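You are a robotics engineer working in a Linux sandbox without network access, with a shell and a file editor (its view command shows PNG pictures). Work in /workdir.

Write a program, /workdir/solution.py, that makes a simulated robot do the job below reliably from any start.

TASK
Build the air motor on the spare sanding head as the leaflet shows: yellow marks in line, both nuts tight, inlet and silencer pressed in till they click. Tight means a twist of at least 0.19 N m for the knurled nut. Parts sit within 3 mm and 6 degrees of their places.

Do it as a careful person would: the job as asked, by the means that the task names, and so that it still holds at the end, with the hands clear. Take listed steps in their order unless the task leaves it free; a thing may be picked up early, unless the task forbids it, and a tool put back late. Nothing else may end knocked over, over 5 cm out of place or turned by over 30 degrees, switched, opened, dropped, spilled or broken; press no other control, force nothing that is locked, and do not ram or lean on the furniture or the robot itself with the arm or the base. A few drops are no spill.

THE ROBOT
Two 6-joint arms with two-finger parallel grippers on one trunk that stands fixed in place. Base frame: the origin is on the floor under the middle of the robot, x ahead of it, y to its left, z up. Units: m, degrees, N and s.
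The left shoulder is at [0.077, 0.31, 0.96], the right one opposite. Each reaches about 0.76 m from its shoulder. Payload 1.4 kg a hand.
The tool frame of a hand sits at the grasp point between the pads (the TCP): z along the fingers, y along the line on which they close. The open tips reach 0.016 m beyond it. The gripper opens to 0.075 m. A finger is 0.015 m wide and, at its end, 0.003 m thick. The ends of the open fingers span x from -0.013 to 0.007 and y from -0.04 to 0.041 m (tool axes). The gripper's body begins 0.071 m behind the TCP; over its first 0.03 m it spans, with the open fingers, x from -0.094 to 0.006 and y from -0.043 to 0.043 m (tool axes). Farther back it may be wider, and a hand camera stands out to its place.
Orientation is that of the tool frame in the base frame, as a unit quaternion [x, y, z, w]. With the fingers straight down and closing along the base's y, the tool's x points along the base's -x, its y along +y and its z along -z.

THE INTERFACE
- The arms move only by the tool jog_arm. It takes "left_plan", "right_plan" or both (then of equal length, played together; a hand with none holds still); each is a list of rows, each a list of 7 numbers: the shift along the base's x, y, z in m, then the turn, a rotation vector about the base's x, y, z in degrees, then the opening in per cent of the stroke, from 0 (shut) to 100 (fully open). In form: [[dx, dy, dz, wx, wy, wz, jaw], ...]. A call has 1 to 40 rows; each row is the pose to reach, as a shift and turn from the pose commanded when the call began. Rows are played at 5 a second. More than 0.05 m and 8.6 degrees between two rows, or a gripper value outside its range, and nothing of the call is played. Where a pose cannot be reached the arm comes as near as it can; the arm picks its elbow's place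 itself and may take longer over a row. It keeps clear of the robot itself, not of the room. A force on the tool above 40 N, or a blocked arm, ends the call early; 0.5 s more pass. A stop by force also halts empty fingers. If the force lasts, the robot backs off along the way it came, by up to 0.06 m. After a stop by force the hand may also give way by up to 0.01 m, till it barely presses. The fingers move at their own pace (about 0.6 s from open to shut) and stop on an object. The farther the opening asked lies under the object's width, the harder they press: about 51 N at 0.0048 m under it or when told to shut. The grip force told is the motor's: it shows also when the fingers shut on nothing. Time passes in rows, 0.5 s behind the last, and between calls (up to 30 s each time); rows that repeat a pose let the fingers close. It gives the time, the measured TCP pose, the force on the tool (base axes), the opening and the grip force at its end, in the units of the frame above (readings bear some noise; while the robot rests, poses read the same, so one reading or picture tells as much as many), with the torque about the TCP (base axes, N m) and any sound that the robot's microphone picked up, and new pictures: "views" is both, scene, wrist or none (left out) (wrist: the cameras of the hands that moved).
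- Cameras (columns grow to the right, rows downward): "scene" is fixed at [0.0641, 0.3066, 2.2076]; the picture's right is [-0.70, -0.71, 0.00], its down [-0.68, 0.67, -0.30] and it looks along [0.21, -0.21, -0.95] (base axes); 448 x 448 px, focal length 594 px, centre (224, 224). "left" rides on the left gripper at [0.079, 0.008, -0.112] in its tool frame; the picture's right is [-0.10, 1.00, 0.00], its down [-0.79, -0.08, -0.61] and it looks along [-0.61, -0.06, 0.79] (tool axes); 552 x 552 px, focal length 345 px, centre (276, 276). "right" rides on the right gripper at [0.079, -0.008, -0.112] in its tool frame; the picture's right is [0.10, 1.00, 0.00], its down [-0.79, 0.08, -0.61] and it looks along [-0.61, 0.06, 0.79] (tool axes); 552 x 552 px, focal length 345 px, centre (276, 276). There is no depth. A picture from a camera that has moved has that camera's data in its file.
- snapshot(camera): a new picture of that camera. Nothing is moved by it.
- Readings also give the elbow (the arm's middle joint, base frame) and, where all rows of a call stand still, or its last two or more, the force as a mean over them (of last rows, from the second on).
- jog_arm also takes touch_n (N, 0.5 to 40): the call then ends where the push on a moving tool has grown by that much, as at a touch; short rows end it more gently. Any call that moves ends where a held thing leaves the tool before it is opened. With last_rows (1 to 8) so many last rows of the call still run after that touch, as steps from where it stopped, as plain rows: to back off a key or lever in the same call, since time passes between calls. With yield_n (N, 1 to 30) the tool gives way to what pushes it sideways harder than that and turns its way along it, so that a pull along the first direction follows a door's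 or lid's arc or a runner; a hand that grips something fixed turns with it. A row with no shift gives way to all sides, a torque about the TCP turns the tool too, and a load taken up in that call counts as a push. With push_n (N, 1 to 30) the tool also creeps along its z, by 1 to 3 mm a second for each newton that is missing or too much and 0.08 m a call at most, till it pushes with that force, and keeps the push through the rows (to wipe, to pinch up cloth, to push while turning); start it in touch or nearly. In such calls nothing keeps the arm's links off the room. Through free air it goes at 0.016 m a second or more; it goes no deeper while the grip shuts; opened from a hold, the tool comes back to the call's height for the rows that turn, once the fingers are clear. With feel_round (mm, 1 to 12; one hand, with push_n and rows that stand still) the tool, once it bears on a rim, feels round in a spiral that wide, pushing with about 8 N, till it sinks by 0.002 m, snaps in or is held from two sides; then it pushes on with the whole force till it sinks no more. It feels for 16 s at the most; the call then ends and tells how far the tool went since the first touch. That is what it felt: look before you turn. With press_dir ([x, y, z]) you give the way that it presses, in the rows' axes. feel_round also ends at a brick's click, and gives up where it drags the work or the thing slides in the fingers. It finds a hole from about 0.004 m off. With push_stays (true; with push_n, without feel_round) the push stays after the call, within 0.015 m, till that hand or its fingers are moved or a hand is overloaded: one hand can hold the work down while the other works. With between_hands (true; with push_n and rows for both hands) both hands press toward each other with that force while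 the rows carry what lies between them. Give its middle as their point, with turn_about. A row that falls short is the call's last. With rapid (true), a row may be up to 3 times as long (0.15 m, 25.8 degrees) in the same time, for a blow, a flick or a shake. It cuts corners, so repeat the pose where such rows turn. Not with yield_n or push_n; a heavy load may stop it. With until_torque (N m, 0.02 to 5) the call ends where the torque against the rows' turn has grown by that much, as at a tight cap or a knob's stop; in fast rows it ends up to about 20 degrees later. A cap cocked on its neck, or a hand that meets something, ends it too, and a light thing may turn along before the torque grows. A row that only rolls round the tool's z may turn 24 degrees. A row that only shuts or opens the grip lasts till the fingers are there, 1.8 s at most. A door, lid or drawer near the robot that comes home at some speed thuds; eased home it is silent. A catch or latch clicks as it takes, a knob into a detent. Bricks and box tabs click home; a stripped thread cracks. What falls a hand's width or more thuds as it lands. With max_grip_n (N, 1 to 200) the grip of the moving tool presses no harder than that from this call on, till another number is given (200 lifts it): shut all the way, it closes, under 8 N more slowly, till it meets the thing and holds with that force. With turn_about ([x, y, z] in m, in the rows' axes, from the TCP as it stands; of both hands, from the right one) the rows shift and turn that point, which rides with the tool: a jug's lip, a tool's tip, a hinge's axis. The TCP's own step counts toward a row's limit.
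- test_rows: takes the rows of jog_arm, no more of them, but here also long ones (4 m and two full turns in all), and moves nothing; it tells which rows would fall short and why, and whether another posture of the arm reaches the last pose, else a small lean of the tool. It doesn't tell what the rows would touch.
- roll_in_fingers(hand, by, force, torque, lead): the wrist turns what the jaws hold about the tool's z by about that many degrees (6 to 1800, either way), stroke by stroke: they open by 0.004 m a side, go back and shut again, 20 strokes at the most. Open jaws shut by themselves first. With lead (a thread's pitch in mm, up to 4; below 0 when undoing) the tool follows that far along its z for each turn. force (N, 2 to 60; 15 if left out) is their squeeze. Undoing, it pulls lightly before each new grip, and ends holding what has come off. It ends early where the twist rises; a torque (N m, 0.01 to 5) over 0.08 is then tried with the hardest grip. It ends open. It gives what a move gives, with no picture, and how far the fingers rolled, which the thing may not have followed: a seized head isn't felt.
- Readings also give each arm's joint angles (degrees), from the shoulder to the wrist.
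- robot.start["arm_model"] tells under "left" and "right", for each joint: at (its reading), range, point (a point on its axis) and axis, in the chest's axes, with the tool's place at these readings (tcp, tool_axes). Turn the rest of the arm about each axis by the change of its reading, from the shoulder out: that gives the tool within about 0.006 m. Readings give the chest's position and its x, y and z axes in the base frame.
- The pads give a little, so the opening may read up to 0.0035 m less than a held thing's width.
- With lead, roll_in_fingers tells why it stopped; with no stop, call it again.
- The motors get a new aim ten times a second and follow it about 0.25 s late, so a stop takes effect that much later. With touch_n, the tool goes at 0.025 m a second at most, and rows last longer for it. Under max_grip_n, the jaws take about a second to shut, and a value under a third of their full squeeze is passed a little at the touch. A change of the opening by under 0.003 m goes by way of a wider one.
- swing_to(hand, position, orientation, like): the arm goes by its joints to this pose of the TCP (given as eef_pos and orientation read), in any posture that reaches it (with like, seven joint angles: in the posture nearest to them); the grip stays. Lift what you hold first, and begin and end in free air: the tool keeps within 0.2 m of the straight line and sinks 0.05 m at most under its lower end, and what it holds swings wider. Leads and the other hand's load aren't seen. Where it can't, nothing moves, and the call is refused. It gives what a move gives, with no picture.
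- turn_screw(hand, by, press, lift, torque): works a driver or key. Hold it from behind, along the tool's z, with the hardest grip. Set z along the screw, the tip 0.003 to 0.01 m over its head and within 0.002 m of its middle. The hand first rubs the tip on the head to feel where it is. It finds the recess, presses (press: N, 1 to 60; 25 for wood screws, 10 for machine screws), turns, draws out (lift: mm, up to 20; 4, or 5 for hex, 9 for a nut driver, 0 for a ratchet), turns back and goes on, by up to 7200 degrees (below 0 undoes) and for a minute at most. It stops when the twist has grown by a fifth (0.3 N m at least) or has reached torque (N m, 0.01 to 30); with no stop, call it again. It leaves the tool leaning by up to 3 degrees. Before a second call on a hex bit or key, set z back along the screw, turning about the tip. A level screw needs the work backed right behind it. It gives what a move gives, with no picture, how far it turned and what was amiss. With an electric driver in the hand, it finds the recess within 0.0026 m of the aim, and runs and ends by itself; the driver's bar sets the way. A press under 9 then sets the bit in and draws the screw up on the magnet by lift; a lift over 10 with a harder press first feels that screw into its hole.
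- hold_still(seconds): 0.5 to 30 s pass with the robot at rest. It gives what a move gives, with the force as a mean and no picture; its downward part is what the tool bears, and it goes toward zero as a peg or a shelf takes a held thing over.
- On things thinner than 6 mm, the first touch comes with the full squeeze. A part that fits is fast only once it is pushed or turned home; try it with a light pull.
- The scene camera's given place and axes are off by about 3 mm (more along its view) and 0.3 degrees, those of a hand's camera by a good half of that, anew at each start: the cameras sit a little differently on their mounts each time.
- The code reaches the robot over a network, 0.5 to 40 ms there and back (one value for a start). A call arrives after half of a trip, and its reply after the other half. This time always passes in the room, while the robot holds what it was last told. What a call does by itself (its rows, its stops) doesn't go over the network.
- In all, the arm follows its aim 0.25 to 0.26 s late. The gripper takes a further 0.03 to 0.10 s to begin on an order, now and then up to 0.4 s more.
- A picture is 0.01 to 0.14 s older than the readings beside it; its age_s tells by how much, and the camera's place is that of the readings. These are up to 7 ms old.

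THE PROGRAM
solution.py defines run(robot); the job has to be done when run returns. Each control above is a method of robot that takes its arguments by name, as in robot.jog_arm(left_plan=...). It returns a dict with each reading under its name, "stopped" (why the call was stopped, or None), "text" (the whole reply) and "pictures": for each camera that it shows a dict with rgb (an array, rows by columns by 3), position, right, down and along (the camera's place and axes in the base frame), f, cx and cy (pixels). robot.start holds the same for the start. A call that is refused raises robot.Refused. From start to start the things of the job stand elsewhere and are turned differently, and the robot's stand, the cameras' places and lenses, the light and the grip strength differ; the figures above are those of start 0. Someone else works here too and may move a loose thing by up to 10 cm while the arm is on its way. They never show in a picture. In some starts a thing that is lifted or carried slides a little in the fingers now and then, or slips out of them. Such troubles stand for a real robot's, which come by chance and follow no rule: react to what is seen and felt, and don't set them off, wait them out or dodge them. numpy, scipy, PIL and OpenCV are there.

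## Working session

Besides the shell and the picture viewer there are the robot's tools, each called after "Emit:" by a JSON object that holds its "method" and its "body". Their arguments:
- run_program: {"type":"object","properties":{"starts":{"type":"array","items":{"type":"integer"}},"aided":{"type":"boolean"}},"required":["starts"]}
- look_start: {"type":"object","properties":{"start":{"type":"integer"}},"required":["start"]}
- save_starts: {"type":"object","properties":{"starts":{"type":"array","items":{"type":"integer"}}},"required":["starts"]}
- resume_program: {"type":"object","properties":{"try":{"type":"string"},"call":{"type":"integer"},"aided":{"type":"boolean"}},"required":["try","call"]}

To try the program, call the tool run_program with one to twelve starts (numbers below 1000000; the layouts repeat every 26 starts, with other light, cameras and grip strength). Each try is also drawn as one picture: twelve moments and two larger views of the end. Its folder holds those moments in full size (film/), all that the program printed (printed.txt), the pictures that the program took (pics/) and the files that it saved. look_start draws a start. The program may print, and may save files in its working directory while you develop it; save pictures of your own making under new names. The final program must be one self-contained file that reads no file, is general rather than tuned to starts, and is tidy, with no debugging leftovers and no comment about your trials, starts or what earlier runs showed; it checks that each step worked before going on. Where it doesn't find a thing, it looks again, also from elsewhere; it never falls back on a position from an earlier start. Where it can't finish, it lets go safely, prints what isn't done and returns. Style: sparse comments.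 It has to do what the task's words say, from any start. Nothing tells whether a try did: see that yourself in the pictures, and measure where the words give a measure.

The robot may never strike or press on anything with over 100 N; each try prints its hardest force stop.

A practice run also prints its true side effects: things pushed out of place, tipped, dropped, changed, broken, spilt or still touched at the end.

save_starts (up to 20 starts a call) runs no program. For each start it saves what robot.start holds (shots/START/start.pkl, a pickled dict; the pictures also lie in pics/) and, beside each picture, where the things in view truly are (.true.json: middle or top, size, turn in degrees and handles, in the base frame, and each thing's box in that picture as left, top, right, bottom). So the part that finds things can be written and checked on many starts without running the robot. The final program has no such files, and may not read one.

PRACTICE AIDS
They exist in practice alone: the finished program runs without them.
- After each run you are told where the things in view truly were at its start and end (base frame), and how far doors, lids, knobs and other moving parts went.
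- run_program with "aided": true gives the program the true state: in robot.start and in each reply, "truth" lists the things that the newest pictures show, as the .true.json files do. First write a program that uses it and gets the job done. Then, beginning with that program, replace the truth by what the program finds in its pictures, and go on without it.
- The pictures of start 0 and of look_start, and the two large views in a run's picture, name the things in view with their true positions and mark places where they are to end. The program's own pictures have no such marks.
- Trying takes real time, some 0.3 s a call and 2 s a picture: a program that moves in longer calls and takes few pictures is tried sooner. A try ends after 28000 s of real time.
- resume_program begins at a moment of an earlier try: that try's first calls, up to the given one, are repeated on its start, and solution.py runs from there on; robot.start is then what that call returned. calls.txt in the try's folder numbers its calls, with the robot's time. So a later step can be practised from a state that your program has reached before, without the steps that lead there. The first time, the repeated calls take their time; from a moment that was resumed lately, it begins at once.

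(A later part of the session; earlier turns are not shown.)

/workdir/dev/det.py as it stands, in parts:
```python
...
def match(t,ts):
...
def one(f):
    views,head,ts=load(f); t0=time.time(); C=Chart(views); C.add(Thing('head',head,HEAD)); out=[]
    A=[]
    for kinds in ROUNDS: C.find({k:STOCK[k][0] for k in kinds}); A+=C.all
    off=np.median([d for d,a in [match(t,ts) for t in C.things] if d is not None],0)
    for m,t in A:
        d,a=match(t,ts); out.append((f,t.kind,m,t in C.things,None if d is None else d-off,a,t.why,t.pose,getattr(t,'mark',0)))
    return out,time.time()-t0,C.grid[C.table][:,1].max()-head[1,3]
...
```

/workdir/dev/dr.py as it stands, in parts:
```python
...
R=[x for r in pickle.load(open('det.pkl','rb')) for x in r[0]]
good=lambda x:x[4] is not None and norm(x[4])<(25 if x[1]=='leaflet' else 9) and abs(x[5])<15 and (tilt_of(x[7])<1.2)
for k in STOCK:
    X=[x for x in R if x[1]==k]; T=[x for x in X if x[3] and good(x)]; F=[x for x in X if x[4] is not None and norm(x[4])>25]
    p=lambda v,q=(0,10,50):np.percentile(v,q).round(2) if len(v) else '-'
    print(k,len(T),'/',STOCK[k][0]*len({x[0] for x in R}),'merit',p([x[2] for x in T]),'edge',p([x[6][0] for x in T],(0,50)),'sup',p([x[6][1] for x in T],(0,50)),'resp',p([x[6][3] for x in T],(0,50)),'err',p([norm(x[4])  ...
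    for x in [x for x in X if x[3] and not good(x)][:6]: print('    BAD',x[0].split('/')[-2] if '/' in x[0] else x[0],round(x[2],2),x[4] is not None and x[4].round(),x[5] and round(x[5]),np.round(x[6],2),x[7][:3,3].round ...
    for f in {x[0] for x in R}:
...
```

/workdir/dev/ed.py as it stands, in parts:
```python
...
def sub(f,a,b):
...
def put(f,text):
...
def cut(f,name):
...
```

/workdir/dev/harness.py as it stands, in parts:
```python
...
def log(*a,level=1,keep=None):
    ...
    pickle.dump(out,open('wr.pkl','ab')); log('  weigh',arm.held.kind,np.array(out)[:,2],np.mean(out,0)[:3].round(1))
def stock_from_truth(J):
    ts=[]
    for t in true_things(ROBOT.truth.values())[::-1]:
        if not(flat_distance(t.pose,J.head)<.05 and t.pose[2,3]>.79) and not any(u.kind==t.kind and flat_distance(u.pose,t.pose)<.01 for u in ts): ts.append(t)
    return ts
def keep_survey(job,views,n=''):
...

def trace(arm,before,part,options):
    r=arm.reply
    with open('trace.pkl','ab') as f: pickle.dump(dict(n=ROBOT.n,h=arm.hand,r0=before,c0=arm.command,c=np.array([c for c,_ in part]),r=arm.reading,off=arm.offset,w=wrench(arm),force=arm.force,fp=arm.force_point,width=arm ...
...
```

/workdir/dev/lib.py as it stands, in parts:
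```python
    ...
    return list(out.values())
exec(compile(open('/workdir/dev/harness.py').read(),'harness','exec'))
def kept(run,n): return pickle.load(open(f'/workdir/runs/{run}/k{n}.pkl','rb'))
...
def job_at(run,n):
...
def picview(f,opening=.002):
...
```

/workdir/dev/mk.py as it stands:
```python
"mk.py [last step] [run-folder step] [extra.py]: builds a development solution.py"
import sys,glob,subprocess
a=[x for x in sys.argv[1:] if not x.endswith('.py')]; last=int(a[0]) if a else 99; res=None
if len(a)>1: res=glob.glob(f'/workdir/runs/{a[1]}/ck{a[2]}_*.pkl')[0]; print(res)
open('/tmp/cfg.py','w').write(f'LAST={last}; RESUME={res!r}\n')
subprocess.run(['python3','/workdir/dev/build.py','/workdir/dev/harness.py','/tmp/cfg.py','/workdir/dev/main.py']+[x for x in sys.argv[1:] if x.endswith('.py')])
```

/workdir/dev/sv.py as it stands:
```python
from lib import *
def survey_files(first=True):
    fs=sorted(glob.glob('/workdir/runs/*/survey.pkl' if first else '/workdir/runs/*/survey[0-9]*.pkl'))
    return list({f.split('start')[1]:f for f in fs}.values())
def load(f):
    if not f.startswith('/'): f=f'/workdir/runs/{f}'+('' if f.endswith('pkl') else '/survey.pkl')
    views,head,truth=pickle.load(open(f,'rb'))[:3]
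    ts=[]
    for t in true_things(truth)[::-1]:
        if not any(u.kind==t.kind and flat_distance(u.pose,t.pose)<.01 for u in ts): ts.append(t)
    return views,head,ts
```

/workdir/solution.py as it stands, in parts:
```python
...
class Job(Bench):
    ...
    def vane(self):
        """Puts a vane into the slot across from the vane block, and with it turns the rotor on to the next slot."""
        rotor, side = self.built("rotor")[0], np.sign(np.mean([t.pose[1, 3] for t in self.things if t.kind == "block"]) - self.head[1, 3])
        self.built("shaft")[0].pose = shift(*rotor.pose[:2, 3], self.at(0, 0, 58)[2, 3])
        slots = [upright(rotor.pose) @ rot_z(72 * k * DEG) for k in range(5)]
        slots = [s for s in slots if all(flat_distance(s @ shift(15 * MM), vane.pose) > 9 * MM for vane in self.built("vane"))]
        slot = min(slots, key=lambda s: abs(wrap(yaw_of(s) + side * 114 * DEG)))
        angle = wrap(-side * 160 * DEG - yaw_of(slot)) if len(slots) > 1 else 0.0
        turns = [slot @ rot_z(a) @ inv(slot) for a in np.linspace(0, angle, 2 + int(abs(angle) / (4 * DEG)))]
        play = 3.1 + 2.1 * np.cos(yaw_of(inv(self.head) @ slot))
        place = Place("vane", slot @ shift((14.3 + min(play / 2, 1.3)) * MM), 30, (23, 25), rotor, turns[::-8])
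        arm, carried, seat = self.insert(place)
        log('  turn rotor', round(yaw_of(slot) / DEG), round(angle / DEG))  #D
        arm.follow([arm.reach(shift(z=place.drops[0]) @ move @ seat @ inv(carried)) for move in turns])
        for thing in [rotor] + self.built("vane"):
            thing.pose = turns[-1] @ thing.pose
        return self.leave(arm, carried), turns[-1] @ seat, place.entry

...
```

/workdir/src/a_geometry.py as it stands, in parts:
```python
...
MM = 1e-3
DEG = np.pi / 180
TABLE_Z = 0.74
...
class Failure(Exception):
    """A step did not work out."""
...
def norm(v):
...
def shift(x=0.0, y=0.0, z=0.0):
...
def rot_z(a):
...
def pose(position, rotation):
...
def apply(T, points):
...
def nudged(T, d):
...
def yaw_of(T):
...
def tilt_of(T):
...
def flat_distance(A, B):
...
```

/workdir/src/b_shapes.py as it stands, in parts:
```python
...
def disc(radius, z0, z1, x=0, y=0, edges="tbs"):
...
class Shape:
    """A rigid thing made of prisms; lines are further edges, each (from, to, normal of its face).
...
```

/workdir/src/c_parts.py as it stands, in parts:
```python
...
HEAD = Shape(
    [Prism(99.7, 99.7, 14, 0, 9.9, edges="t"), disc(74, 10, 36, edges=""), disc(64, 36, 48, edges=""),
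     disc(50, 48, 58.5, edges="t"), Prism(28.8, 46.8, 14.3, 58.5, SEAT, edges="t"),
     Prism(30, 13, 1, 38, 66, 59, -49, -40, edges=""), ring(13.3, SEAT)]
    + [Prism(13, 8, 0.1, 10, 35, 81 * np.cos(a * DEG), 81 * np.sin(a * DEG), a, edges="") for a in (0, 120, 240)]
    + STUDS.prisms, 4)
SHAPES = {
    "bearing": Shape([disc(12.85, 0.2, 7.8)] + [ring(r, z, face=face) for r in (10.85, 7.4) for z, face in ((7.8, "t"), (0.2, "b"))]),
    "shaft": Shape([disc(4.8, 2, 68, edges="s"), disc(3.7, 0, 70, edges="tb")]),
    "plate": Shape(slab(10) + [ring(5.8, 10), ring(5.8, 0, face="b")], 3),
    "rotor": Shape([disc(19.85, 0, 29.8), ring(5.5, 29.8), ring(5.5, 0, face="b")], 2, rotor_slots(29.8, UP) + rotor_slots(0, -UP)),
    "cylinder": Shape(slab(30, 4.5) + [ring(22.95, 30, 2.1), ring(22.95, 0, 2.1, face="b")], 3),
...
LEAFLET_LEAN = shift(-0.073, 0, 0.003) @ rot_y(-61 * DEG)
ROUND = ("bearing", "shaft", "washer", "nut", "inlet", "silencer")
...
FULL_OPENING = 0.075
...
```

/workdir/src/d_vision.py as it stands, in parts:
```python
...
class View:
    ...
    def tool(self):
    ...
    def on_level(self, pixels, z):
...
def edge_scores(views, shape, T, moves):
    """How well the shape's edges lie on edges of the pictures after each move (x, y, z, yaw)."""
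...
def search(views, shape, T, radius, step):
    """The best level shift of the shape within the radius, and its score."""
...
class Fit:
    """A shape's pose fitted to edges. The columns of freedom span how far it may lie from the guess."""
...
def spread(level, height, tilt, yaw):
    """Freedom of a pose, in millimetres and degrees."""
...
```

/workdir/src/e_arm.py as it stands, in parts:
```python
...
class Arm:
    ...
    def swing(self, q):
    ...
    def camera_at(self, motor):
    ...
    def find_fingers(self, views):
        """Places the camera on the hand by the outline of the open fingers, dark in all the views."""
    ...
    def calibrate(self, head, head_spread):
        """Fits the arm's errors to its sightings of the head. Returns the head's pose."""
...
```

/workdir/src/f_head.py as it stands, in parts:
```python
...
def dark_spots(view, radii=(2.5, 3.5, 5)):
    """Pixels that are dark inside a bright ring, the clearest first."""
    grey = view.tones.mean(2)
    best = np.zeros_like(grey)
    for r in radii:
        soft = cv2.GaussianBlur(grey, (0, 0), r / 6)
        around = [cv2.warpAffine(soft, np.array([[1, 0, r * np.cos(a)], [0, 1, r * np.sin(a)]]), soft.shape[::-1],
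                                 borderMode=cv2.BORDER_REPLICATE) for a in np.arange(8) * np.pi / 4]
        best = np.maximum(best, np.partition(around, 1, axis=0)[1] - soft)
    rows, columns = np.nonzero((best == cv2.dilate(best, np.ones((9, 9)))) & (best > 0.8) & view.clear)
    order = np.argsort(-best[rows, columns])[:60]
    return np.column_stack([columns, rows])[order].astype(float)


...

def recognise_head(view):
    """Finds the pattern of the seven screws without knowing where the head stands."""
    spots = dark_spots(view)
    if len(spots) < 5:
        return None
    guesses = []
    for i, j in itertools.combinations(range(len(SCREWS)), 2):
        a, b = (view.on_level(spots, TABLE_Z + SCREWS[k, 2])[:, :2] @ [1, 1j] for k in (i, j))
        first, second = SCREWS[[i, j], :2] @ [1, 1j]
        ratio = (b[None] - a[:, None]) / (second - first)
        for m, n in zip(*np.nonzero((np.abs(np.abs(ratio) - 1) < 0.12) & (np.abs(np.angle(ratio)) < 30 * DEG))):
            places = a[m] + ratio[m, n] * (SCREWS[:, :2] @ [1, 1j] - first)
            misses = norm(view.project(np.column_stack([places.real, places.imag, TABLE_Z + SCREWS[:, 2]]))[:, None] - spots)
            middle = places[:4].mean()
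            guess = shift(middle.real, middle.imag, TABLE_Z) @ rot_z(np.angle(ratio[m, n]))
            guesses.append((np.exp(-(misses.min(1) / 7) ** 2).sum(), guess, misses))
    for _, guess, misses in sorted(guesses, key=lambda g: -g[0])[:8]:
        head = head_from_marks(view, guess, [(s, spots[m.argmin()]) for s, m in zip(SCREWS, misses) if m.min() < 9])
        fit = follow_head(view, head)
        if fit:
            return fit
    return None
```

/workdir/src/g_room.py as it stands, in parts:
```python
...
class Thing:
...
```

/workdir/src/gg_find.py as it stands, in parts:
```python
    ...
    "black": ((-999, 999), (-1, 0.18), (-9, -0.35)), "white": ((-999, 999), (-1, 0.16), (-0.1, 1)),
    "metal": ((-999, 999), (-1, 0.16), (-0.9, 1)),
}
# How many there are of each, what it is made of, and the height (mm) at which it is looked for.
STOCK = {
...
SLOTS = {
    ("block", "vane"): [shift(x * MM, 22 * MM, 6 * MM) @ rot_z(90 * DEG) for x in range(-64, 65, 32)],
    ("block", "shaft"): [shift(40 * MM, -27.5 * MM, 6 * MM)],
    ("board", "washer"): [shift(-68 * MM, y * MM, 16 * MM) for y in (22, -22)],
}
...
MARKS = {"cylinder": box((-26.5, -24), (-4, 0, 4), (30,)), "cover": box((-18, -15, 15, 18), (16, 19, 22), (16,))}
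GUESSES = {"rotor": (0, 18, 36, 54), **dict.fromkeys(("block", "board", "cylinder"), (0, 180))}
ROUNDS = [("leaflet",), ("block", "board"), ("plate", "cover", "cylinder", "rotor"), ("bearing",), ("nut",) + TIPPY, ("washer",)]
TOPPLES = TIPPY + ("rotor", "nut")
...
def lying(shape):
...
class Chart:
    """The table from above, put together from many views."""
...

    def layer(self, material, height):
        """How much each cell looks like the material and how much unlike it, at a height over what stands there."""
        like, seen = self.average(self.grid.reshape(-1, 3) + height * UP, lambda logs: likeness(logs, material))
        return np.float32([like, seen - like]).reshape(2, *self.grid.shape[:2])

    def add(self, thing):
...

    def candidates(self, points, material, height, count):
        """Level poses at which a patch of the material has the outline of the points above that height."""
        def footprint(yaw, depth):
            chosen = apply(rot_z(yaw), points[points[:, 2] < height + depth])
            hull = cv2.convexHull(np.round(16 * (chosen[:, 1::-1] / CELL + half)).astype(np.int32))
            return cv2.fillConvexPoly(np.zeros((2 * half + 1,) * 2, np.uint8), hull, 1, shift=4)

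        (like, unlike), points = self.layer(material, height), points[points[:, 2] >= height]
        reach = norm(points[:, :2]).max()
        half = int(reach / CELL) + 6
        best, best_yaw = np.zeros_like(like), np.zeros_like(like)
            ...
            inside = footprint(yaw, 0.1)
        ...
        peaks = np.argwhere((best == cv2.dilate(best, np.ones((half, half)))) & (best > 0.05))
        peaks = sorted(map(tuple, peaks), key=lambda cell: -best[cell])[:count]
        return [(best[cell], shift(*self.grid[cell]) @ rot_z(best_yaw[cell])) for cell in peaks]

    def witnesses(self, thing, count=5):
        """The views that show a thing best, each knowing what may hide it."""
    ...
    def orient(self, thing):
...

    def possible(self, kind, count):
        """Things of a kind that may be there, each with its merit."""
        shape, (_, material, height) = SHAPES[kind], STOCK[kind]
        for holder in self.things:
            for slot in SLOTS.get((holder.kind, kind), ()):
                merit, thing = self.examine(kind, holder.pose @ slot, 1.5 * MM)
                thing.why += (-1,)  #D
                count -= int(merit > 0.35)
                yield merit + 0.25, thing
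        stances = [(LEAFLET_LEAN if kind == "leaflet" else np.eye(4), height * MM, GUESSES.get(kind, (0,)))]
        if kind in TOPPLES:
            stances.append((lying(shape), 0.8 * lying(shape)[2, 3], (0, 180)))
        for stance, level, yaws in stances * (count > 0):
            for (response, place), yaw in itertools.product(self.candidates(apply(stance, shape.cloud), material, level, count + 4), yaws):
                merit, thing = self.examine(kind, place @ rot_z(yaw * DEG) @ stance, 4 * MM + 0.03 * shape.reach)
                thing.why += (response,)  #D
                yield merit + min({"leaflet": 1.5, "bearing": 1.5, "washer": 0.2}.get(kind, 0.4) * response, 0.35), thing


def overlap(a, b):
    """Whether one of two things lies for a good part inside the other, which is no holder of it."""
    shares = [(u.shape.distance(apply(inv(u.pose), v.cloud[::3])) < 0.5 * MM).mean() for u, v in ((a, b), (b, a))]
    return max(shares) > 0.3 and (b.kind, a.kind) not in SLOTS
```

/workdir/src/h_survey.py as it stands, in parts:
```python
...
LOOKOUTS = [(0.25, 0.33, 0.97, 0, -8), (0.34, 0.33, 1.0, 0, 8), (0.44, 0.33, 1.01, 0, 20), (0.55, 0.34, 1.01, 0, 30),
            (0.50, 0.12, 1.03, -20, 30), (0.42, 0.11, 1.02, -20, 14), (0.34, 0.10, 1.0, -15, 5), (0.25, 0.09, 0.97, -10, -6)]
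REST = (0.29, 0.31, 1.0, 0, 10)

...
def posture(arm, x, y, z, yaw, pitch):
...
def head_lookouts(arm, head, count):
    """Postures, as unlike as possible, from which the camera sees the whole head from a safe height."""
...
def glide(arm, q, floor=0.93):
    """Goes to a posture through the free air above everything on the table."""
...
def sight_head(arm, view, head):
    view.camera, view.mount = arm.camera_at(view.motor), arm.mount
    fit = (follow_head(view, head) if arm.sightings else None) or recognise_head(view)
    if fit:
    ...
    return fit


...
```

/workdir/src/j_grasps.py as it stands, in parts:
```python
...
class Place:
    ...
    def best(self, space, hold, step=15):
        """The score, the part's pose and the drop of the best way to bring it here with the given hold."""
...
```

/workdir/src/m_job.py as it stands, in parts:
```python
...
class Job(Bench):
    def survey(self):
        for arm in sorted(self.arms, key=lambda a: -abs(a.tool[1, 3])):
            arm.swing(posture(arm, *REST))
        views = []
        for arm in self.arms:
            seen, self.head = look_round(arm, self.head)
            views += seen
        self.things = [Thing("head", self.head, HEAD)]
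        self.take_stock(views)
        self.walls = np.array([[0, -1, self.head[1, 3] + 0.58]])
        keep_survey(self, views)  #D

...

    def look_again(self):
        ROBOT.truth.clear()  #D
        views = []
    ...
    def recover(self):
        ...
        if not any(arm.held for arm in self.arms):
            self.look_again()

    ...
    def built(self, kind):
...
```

View /workdir/view/a.png

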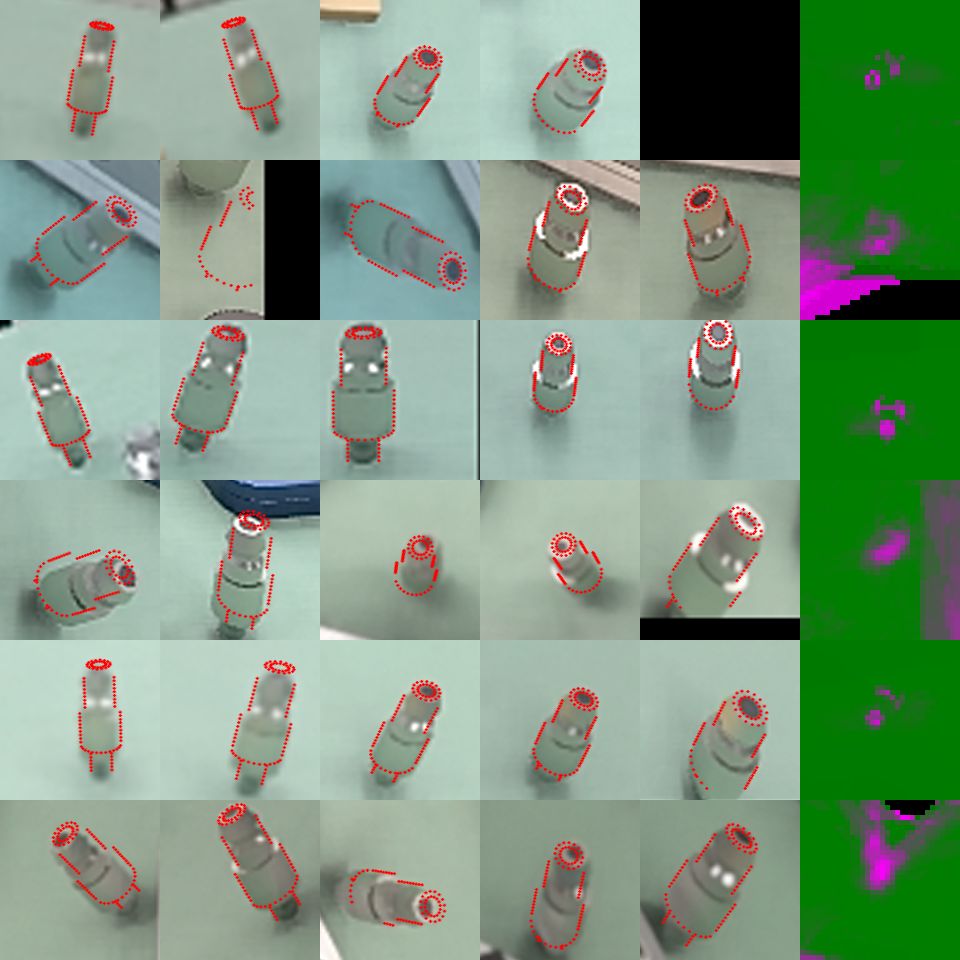

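```bash
cd /workdir/dev; cat > t.py <<'E'
from ed import *
put('gg','''
    def examine(self, thing, reach):
        """Fits a thing within reach of its pose. Returns how well the pictures bear it out."""
        T, shape = thing.pose, thing.shape
        views, angular = self.witnesses(thing), thing.kind not in ROUND or tilt_of(T) > 1
        ticks = np.linspace(-reach, reach, 11)
        moves = np.array(list(itertools.product(ticks, ticks, [0], ticks[1::2] / max(shape.reach, 0.025) if angular else [0])))
        scores = edge_scores(views, shape, T, moves)
        x, y, _, yaw = moves[scores.argmax()]
        thing.pose = Fit(views, shape, T, spread(reach / MM, 0, 0, 8 * angular), (3, 2), nudged(T, np.array([x, y, 0, 0, 0, yaw]))).pose
        fits = [Fit([view], shape, thing.pose, spread(1.5, 1, 0, 0), (2.5, 1.5)) for view in views]
        thing.why = scores.max(), sum(fit.support * fit.count for fit in fits) / (15 + sum(fit.count for fit in fits)), sum(fit.count for fit in fits)  #D
        return sum(fit.support * fit.count for fit in fits) / (15 + sum(fit.count for fit in fits))
''')
put('gg','''
    def find(self, kind, count):
        """Adds the likeliest things of a kind, so many at the most."""
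        self.all = list(self.possible(kind, count))  #D
        for merit, thing in sorted(self.all, key=lambda find: -find[0]):
            if merit > 0.66 and count > 0 and not self.taken(thing):
                if kind in MARKS:
                    self.orient(thing)
                self.add(thing)
                count -= 1

    def taken(self, thing):
        return any(overlap(thing, other) for other in self.things if norm(thing.middle - other.middle) < other.shape.reach + 0.1)
''')
put('gg','''
    def possible(self, kind, count):
        """Things of a kind that may be there, each with its merit."""
        shape, (_, material, height, weight) = SHAPES[kind], STOCK[kind]
        for holder in self.things:
            for slot in SLOTS.get((holder.kind, kind), ()):
                thing = Thing(kind, holder.pose @ slot)
                merit = self.examine(thing, 1.5 * MM)
                thing.why += (-1,)  #D
                count -= int(merit > 0.45)
                yield merit + 0.25, thing
        stances = [(LEAFLET_LEAN if kind == "leaflet" else np.eye(4), height * MM, GUESSES.get(kind, (0,)))]
        if kind in TOPPLES:
            stances.append((lying(shape), 0.8 * lying(shape)[2, 3], (0, 180)))
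        for stance, level, yaws in stances * (count > 0):
            found = self.candidates(apply(stance, shape.cloud), material, level)
            free = ((response, place) for response, place in found if not self.taken(Thing(kind, place @ stance)))
            for (response, place), yaw in itertools.product(itertools.islice(free, count + (3 if shape.reach > 0.01 else 11)), yaws):
                thing = Thing(kind, place @ rot_z(yaw * DEG) @ stance)
                merit = self.examine(thing, 6 * MM + 0.05 * shape.reach + 0.1 * shape.height * (tilt_of(stance) > 1))
                thing.why += (response,)  #D
                yield merit + min(weight * response, 0.35), thing
''')
sub('gg','material, height, count):','material, height):')
sub('gg','-best[cell])[:count]','-best[cell])')
s=open('../src/gg_find.py').read()
a=s.index('# How many there'); b=s.index('SLOTS =')
s=s[:a]+'''# How many there are of each, its material, the height (mm) at which it is looked for, and how telling its colour is.
STOCK = {
    "leaflet": (1, "metal", 0, 0.6), "block": (1, "wood", 17, 0.4), "board": (1, "wood", 7, 0.4),
    "plate": (2, "gold", 9, 0.4), "cover": (1, "blue", 15, 0.4), "cylinder": (1, "metal", 29, 0.3),
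    "rotor": (1, "black", 28, 0.3), "bearing": (2, "red", 7, 1.2), "nut": (2, "black", 16, 0.35),
    "silencer": (1, "white", 45, 0.35), "shaft": (1, "metal", 66, 0.2), "vane": (5, "brown", 27, 0.5),
    "inlet": (1, "metal", 39, 0.3), "washer": (2, "metal", 1, 0.2),
}
'''+s[b:]
s=re.sub(r'ROUNDS = .*\n','',s); open('../src/gg_find.py','w').write(s)
sub('dev/det.py','for kinds in ROUNDS: C.find({k:STOCK[k][0] for k in kinds})','for k in STOCK: C.find(k,STOCK[k][0])')
sub('dev/dr.py',"(25 if x[1]","(50 if x[1]")
sub('dev/dr.py',"norm(x[4])>25","norm(x[4])>50")
sub('dev/dr.py',"if x[3] and not good(x)]","if x[3] and not good(x) and x[4] is not None]")
sub('dev/dr.py',"'edge',p([x[6][0] for x in T],(0,50)),","")
sub('dev/dr.py',"'edge',p([x[6][0] for x in F],(90,100))","'sup',p([x[6][1] for x in F],(90,100))")
E
python3 t.py; python3 det.py |cut -c1-80; python3 dr.py
```

```text
[22. 21. 24. 23. 22. 25. 24. 25. 24. 25. 26. 24. 25. 23. 24. 24. 23. 21. 21.] [0
leaflet 16 / 19 merit [0.84 0.88 1.07] sup [0.49 0.72] resp [0.61 0.68] err [ 4.96 36.46] | false [0.53 0.58] sup [0.32 0.37] resp [0.42 0.46]
block 18 / 19 merit [0.84 0.87 0.97] sup [0.62 0.75] resp [0.43 0.53] err [1.02 5.01] | false [0.54 0.59] sup [0.31 0.38] resp [0.6  0.61]
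board 18 / 19 merit [0.94 1.08 1.14] sup [0.74 0.9 ] resp [0.35 0.58] err [1.59 6.11] | false [0.47 0.5 ] sup [0.27 0.28] resp [0.52 0.57]
plate 38 / 38 merit [0.99 1.06 1.22] sup [0.71 0.92] resp [0.33 0.76] err [1.38 6.11] | false [0.41 0.44] sup [0.31 0.35] resp [0.25 0.44]
cover 19 / 19 merit [0.91 1.05 1.13] sup [0.67 0.85] resp [0.55 0.7 ] err [1.45 4.15] | false - sup - resp - mark [0.24 0.36 0.52]
cylinder 19 / 19 merit [0.99 1.04 1.1 ] sup [0.83 0.9 ] resp [0.43 0.62] err [0.82 3.49] | false [0.23 0.33] sup [0.17 0.27] resp [0.24 0.25] mark [0.62 0.89 1.05]
rotor 19 / 19 merit [0.81 0.95 1.04] sup [0.61 0.85] resp [0.5  0.66] err [1.37 3.93] | false [0.32 0.53] sup [0.23 0.44] resp [0.36 0.42]
bearing 37 / 38 merit [0.87 1.   1.11] sup [0.63 0.77] resp [0.16 0.42] err [0.97 6.97] | false - sup - resp -
    MISS 031_start40 [(np.float64(0.65), array([ 7., -2.,  0.]), array([  0.4 ,   0.5 , 552.  ,   0.12]))]
nut 37 / 38 merit [0.7  0.94 1.15] sup [0.46 0.89] resp [0.5  0.74] err [1.34 4.61] | false [0.54 0.78] sup [0.42 0.64] resp [0.49 0.58]
    BAD 031_start40 0.75 [ 2. -8. -8.] 0 [  0.41   0.55 386.     0.56] [ 0.392 -0.121  0.74 ] 0
silencer 18 / 19 merit [0.99 1.03 1.11] sup [0.76 0.87] resp [0.57 0.72] err [1.43 7.19] | false [0.41 0.54] sup [0.32 0.45] resp [0.33 0.52]
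    BAD 016_start16 0.73 [  8.  -2. -14.] 0 [  0.38   0.58 517.     0.42] [ 0.701 -0.406  0.748] 90
shaft 19 / 19 merit [0.95 0.98 1.1 ] sup [0.7  0.85] resp [-1. -1.] err [1.55 4.89] | false - sup - resp -
vane 95 / 95 merit [0.82 0.93 1.09] sup [0.57 0.84] resp [-1. -1.] err [1.52 5.1 ] | false - sup - resp -
inlet 17 / 19 merit [0.74 0.79 0.88] sup [0.6  0.78] resp [0.27 0.4 ] err [1.23 7.53] | false [0.44 0.61] sup [0.35 0.51] resp [0.4  0.49]
    MISS 024_start15 [(np.float64(0.38), array([-19.,  81.,  -7.]), array([  0.18,   0.3 , 321.  ,   0.27]))]
    MISS 020_start20 [(np.float64(0.57), array([-5.,  4.,  0.]), array([  0.32,   0.44, 408.  ,   0.45]))]
washer 38 / 38 merit [0.76 0.87 0.99] sup [0.51 0.74] resp [-1. -1.] err [1.54 6.88] | false - sup - resp -
```

```bash
cd /workdir/dev; cat > t.py <<'E'
from ed import *
sub('gg','spread(1.5, 1, 0, 0), (2.5, 1.5)) for view in views]','spread(2, 1, 0, 0), (2, 1.5), search([view], shape, thing.pose, 3.1 * MM, MM)[0])\n                for view in views]')
sub('gg','7, 1.2)','7, 2)')
sub('gg','(-0.9, 1)),\n','(-0.9, 1)), "dim": ((-999, 999), (-1, 0.33), (-1, -0.14)),\n')
sub('gg','''np.eye(4), height * MM, GUESSES.get(kind, (0,)))]
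''','''np.eye(4), height * MM, GUESSES.get(kind, (0,)))]
        materials = [material] + ["dim"] * (kind in ("inlet", "shaft"))
''')
sub('gg','for stance, level, yaws in stances * (count > 0):','for (stance, level, yaws), material in itertools.product(stances * (count > 0), materials):')
sub('gg','count + (3 if shape.reach > 0.01 else 11)','count + (3 if shape.reach > 0.01 else 6)')
E
python3 t.py; python3 det.py |cut -c1-80; python3 dr.py | tail -12 | cut -c1-200; ls ../runs/031*/survey[0-9]*|cut -d/ -f3,4|tr '\n' ' '
```

```text
[24. 22. 25. 25. 24. 25. 24. 25. 24. 25. 24. 25. 26. 24. 25. 24. 24. 24. 24.] [0
plate 38 / 38 merit [0.99 1.1  1.22] sup [0.76 0.92] resp [0.33 0.76] err [1.39 5.5 ] | false [0.43 0.45] sup [0.33 0.36] resp [0.25 0.44]
cover 19 / 19 merit [0.93 1.09 1.13] sup [0.71 0.86] resp [0.55 0.7 ] err [1.42 4.15] | false - sup - resp - mark [0.24 0.36 0.52]
cylinder 19 / 19 merit [1.03 1.05 1.1 ] sup [0.85 0.91] resp [0.43 0.62] err [0.82 3.55] | false [0.25 0.36] sup [0.18 0.3 ] resp [0.24 0.25] mark [0.62 0.89 1.05]
rotor 19 / 19 merit [0.82 0.97 1.06] sup [0.61 0.87] resp [0.5  0.66] err [1.42 4.03] | false [0.33 0.56] sup [0.24 0.46] resp [0.36 0.42]
bearing 38 / 38 merit [0.76 1.05 1.17] sup [0.51 0.82] resp [0.12 0.42] err [0.99 6.98] | false - sup - resp -
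nut 38 / 38 merit [0.72 0.96 1.15] sup [0.48 0.9 ] resp [0.5  0.74] err [1.49 5.19] | false [0.56 0.8 ] sup [0.42 0.67] resp [0.49 0.58]
silencer 18 / 19 merit [1.01 1.03 1.12] sup [0.76 0.87] resp [0.57 0.72] err [1.43 6.55] | false [0.45 0.55] sup [0.34 0.45] resp [0.34 0.52]
    BAD 016_start16 0.71 [  8.  -2. -14.] 0 [  0.38   0.57 516.     0.42] [ 0.701 -0.406  0.748] 90
shaft 19 / 19 merit [1.05 1.07 1.1 ] sup [0.8  0.85] resp [-1. -1.] err [1.67 4.89] | false - sup - resp -
vane 95 / 95 merit [0.88 1.   1.1 ] sup [0.63 0.85] resp [-1. -1.] err [1.68 5.1 ] | false - sup - resp -
inlet 19 / 19 merit [0.79 0.8  0.9 ] sup [0.65 0.76] resp [0.32 0.44] err [1.45 6.88] | false [0.56 0.91] sup [0.44 0.8 ] resp [0.41 0.49]
washer 38 / 38 merit [0.77 0.88 1.04] sup [0.52 0.79] resp [-1. -1.] err [1.54 6.88] | false - sup - resp -
031_start27/survey450.pkl 031_start27/survey740.pkl 031_start27/survey778.pkl 031_start27/survey816.pkl 031_start30/survey197.pkl 031_start30/survey274.pkl 031_start34/survey232.pkl 031_start34/survey342.pkl 031_start34/survey452.pkl 031_start34/survey486.pkl 031_start34/survey520.pkl 031_start40/survey203.pkl 031_start40/survey237.pkl 031_start40/survey271.pkl 031_start43/survey141.pkl 031_start44/survey341.pkl 031_start44/survey483.pkl 031_start44/survey517.pkl 031_start44/survey551.pkl 031_start47/survey286.pkl 031_start49/survey175.pkl 031_start49/survey209.pkl 031_start49/survey243.pkl 031_start50/survey1003.pkl 031_start50/survey1041.pkl 031_start50/survey965.pkl 031_start51/survey1136.pkl 031_start51/survey1290.pkl 031_start51/survey1324.pkl 031_start51/survey1358.pkl 031_start51/survey347.pkl 031_start51/survey503.pkl 
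```

```bash
cd /workdir/dev; cat > t.py <<'E'
from ed import *
sub('f','''def recognise_head(view):
    """Finds the pattern of the seven screws without knowing where the head stands."""
    spots = dark_spots(view)
    if len(spots) < 5:
''','''def recognise_head(view, rough):
    """Finds the pattern of the seven screws within some centimetres of the rough pose."""
    spots = dark_spots(view)
    spots = spots[norm(view.on_level(spots, TABLE_Z + 0.03) - rough[:3, 3]) < 0.19][:50]
    if len(spots) < 3:
''')
sub('f','np.argsort(-best[rows, columns])[:60]','np.argsort(-best[rows, columns])')
sub('f','''            guesses.append((np''','''            if flat_distance(guess, rough) < 0.06:
                guesses.append((np''')
sub('h','recognise_head(view)','recognise_head(view, head)')
put('h','''
def look_round(arm, variant=0):
    """Pictures one half of the table; each variant does so from other places."""
    views, arm.opening = [], 2 * MM
    for lookout in LOOKOUTS:
        glide(arm, posture(arm, *np.add(lookout, LOOKOUT_CHANGES[variant % len(LOOKOUT_CHANGES)])))
        views.append(arm.view())
    return views


def rough_head(arm):
    """Looks round till the head's dark body is seen. Returns the views and about where it stands."""
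    views = []
    for variant in range(len(LOOKOUT_CHANGES)):
        views += look_round(arm, variant)
        for response, place in Chart(views).candidates(Shape([disc(72, 10, 36)], 5).cloud, "black", 30 * MM):
            if response > 0.25:
                return views, place
    raise Failure("the sanding head was not found")


def calibrate_on_head(arm, views, head, freedom):
    """Calibrates the arm on the head, in these views and in close ones. Returns all views and the head's pose."""
    for view in views:
        sight_head(arm, view, head)
    arm.opening, close_views = FULL_OPENING, []
    for q in head_lookouts(arm, head, 8):
        if arm.sightings:
            head = arm.calibrate(head, freedom)
        glide(arm, np.clip(q, arm.low, arm.high))
        close_views.append(arm.view())
        sight_head(arm, close_views[-1], head)
    glide(arm, posture(arm, *REST))
    if len(arm.sightings) < 3:
        raise Failure(f"the {arm.hand} camera did not make out the head")
    head = arm.calibrate(head, freedom)
    arm.find_fingers(close_views)
    head = arm.calibrate(head, freedom)
    for view in views + close_views:
        view.camera, view.mount = arm.camera_at(view.motor), arm.mount
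    return views + close_views, head
''')
sub('h','REST = (','LOOKOUT_CHANGES = [(0, 0, 0, 0, 0), (0.02, 0.09, 0, 22, 3), (0.04, -0.03, 0, -22, 4)]\nREST = (')
put('m','''
    def survey(self):
        for arm in sorted(self.arms, key=lambda a: -abs(a.tool[1, 3])):
            arm.swing(posture(arm, *REST))
        left, right = self.arms
        views, self.head = calibrate_on_head(left, *rough_head(left), spread(60, 0, 0, 6))
        views += calibrate_on_head(right, look_round(right), self.head, spread(0, 0, 0, 0))[0]
        self.things = [Thing("head", self.head, HEAD)]
        self.take_stock(views)
''')
put('m','''
    def take_stock(self, views=()):
        """Finds all that is not yet on the motor; while something is missing, it looks from elsewhere as well."""
        fixed = [t for t in self.things if t.built or t.kind == "head"]
        for variant in range(len(LOOKOUT_CHANGES)):
            for arm in self.arms * (variant > 0 or not views):
                views = [*views, *look_round(arm, variant)]
                glide(arm, posture(arm, *REST))
            chart = Chart(views)
            for thing in fixed:
                chart.add(thing)
            missing = [kind for kind, (count, *_) in STOCK.items() if not chart.find(kind, count - len(self.built(kind)))]
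            self.things, self.walls = chart.things, np.array([[0, -1, chart.grid[chart.table][:, 1].max() - 0.015]])
            keep_survey(self, views, missing)  #D
            if not missing:
                return
''')
cut('m','look_again')
sub('m','self.look_again()','self.take_stock()')
put('gg','''
    def find(self, kind, count):
        """Adds the likeliest things of a kind. Returns whether there are so many."""
        self.all = []  #D
        for merit, thing in sorted(self.possible(kind, count), key=lambda find: -find[0]) if count else ():
            self.all.append((merit, thing)); thing.merit = merit  #D
            if merit > 0.66 and count and not self.taken(thing):
                if kind in MARKS:
                    self.orient(thing)
                self.add(thing)
                count -= 1
        return not count
''')
s=open('harness.py').read(); a=s.index('def stock_from_truth'); b=s.index('def trace(')
open('harness.py','w').write(s[:a]+'''def keep_survey(job,views,missing):
    pickle.dump((views,job.head,list(ROBOT.truth.values()),job.things),open(f'survey{ROBOT.n}.pkl','wb'))
    log('STOCK missing',missing,[(t.kind,round(float(t.merit),2),round(tilt_of(t.pose)/DEG)) for t in job.things if not t.built and t.kind not in('head','leaflet') and (t.merit<.78 or tilt_of(t.pose)>.1)],level=0)

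'''+s[b:])
E
python3 t.py; cat > t.py <<'E'
from sv import *
fs=sorted(glob.glob('/workdir/runs/031_start28/pics/*left.png'))[1:9]
sets={'28':[picview(f) for f in fs]}
for d in sorted(glob.glob('/workdir/runs/031_start*')): sets[d[-2:]]=[picview(f) for f in sorted(glob.glob(d+'/pics/*left.png'),key=lambda f:int(f.split('/')[-1].split('_')[0]))[1:9]]
for k,vs in sets.items():
    for v in vs: v.arm=0
    c=Chart(vs).candidates(Shape([disc(72, 10, 36)], 5).cloud, "black", 30 * MM); t0=time.time()
    print(k,[round(float(r),2) for r,_ in c[:2]],c[0][1][:2,3].round(3),round(yaw_of(c[0][1])/DEG),[f and round(flat_distance(f.pose,c[0][1])/MM) for f in [recognise_head(v,c[0][1]) for v in vs]],round(time.time()-t0))
E
python3 t.py
```

```text
28 [0.23, 0.19] [ 0.538 -0.023] 0 [None, None, None, None, None, 48, None, None] 1
27 [0.25, 0.24] [0.43  0.075] 0 [None, 40, None, None, None, 43, 40, None] 1
30 [0.23, 0.22] [0.523 0.015] 0 [None, 34, None, None, None, 28, 26, None] 1
32 [0.23, 0.21] [ 0.425 -0.043] 0 [None, None, None, None, None, 29, 35, 41] 1
34 [0.38, 0.19] [0.353 0.017] 0 [None, None, None, None, None, None, 6, 19] 1
40 [0.21, 0.21] [ 0.613 -0.023] 0 [None, None, None, None, None, None, None, None] 1
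43 [0.23, 0.23] [ 0.498 -0.048] 0 [None, None, None, None, None, None, None, None] 1
44 [0.23, 0.22] [ 0.375 -0.045] 0 [None, None, None, None, None, None, 24, 26] 1
47 [0.23, 0.2] [ 0.465 -0.085] 0 [None, None, None, None, None, 24, None, None] 1
49 [0.41, 0.24] [ 0.423 -0.033] 0 [21, None, None, None, None, 2, 3, None] 1
50 [0.32, 0.24] [0.478 0.102] 0 [14, None, 10, None, None, 3, 3, None] 1
51 [0.28, 0.24] [ 0.463 -0.023] 0 [35, None, None, None, None, 28, 28, None] 1
```

```bash
cd /workdir/dev; cat > t.py <<'E'
from sv import *
from det import match
def one(f):
    views,head,ts=load(f); run,n=f.split('/'); n=int(n[6:-4])
    st=max((int(s.split('st')[-1][:-4]),s) for s in glob.glob(f'/workdir/runs/{run}/st*.pkl')+[f'st0.pkl'] if int(s.split('st')[-1][:-4])<n)
    J=job_at(run,n); C=Chart(views)
    for t in J.things:
        if t.built or t.kind=='head': C.add(t)
    miss=[k for k in STOCK if not C.find(k,STOCK[k][0]-len(J.built(k)))]
    odd=[]
    for t in C.things:
        if not t.built and t.kind not in('head','leaflet'):
            d,a=match(t,ts)
            if t.merit<.8 or tilt_of(t.pose)>.1 or (d is not None and norm(d)>9): odd.append(f'{t.kind} {t.merit:.2f} {round(tilt_of(t.pose)/DEG)} {d is not None and d.round()}')
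    return f'{f} built {sum(t.built for t in J.things)} miss {miss} {odd}'
import multiprocessing as mp
print('\n'.join(mp.Pool(2).map(one,['031_start'+x.replace(':','/survey')+'.pkl' for x in '27:450 27:740 30:197 30:274 34:342 34:452 40:203 43:141 44:341 44:483 47:286 49:175 50:965 50:1041 51:1136 51:1358 51:503'.split()])))
E
python3 t.py
```

```text
031_start27/survey450.pkl built 12 miss [] []
031_start27/survey740.pkl built 16 miss [] []
031_start30/survey197.pkl built 3 miss [] []
031_start30/survey274.pkl built 4 miss [] []
031_start34/survey342.pkl built 7 miss [] []
031_start34/survey452.pkl built 9 miss ['vane'] []
031_start40/survey203.pkl built 4 miss [] []
031_start43/survey141.pkl built 0 miss ['bearing'] []
031_start44/survey341.pkl built 7 miss ['vane'] []
031_start44/survey483.pkl built 9 miss ['vane'] []
031_start47/survey286.pkl built 6 miss [] []
031_start49/survey175.pkl built 3 miss [] []
031_start50/survey965.pkl built 17 miss [] ['silencer 0.94 90 [ -0.  -2. -15.]', 'inlet 0.83 90 [ -2.  -0. -14.]']
031_start50/survey1041.pkl built 17 miss [] ['silencer 0.80 90 [  0.   1. -15.]', 'inlet 0.83 90 [ -2.   1. -14.]']
031_start51/survey1136.pkl built 16 miss [] []
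031_start51/survey1358.pkl built 16 miss [] []
031_start51/survey503.pkl built 14 miss [] []
```

```bash
cd /workdir/dev; cat > t.py <<'E'
from ed import *
sub('h','''        for response, place in Chart(views).candidates(Shape([disc(72, 10, 36)], 5).cloud, "black", 30 * MM):
            if response > 0.25:
                return views, place
''','''        chart = Chart(views)
        dark = cv2.GaussianBlur(chart.layer("black", 0.04)[0] * chart.table, (0, 0), 0.04 / CELL)
        if dark.max() > 0.3:
            return views, shift(*chart.grid[dark == dark.max()][0])
''')
from sv import *
for d in sorted(glob.glob('/workdir/runs/031_start*')+glob.glob('/workdir/runs/020_start*')):
    vs=[picview(f) for f in sorted(glob.glob(d+'/pics/*left.png'),key=lambda f:int(f.split('/')[-1].split('_')[0]))[1:9]]
    for v in vs: v.arm=0
    chart=Chart(vs); dark = cv2.GaussianBlur(chart.layer("black", 0.04)[0] * chart.table, (0, 0), 0.04 / CELL); T=shift(*chart.grid[dark == dark.max()][0])
    print(d[-2:],round(dark.max(),2),round(dark[norm(chart.grid-T[:3,3])>.12].max(),2),T[:2,3].round(3),[f and round(flat_distance(f.pose,T)/MM) for f in [recognise_head(v,T) for v in vs] if f])
E
python3 t.py
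```

```text
t0 0.84 0.49 [ 0.503 -0.02 ] [4]
15 0.83 0.4 [ 0.495 -0.048] [5, 6, 8, 9]
19 0.8 0.48 [0.43  0.045] [6, 4, 8, 9, 12]
20 0.8 0.41 [ 0.428 -0.088] [8, 14, 21]
21 0.8 0.39 [ 0.475 -0.09 ] [12, 14]
27 0.81 0.43 [0.443 0.045] [17, 11, 7]
28 0.83 0.41 [ 0.558 -0.06 ] [6]
30 0.82 0.45 [0.538 0.002] [15, 9, 7]
32 0.83 0.47 [ 0.44  -0.073] [7, 4, 12]
34 0.72 0.45 [0.35  0.012] [8, 16]
40 0.83 0.41 [0.545 0.025] [8, 14, 4, 12]
43 0.83 0.47 [ 0.435 -0.005] [8, 12, 7, 9]
44 0.83 0.43 [ 0.385 -0.06 ] [6, 9]
47 0.79 0.42 [ 0.475 -0.088] [14]
49 0.79 0.46 [ 0.415 -0.025] [27, 12, 14]
50 0.81 0.47 [0.468 0.102] [15, 12, 12, 12]
51 0.8 0.46 [ 0.473 -0.038] [17, 10, 11]
```

```bash
cd /workdir/dev; python3 - <<'E'
from ed import *
sub('h','dark.max() > 0.3','dark.max() > 0.6')
sub('m','''        rotor, side = self.built("rotor")[0], np.sign(np.mean([t.pose[1, 3] for t in self.things if t.kind == "block"]) - self.head[1, 3])
''','''        rotor = self.built("rotor")[0]
        side = -1 if any(t.kind == "block" and t.pose[1, 3] < self.head[1, 3] for t in self.things) else 1
''')
E
python3 mk.py 21; python3 -m pyflakes ../solution.py 2>&1 | head; python3 -c "import lib"
```

```text
python3.13: No module named pyflakes
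```

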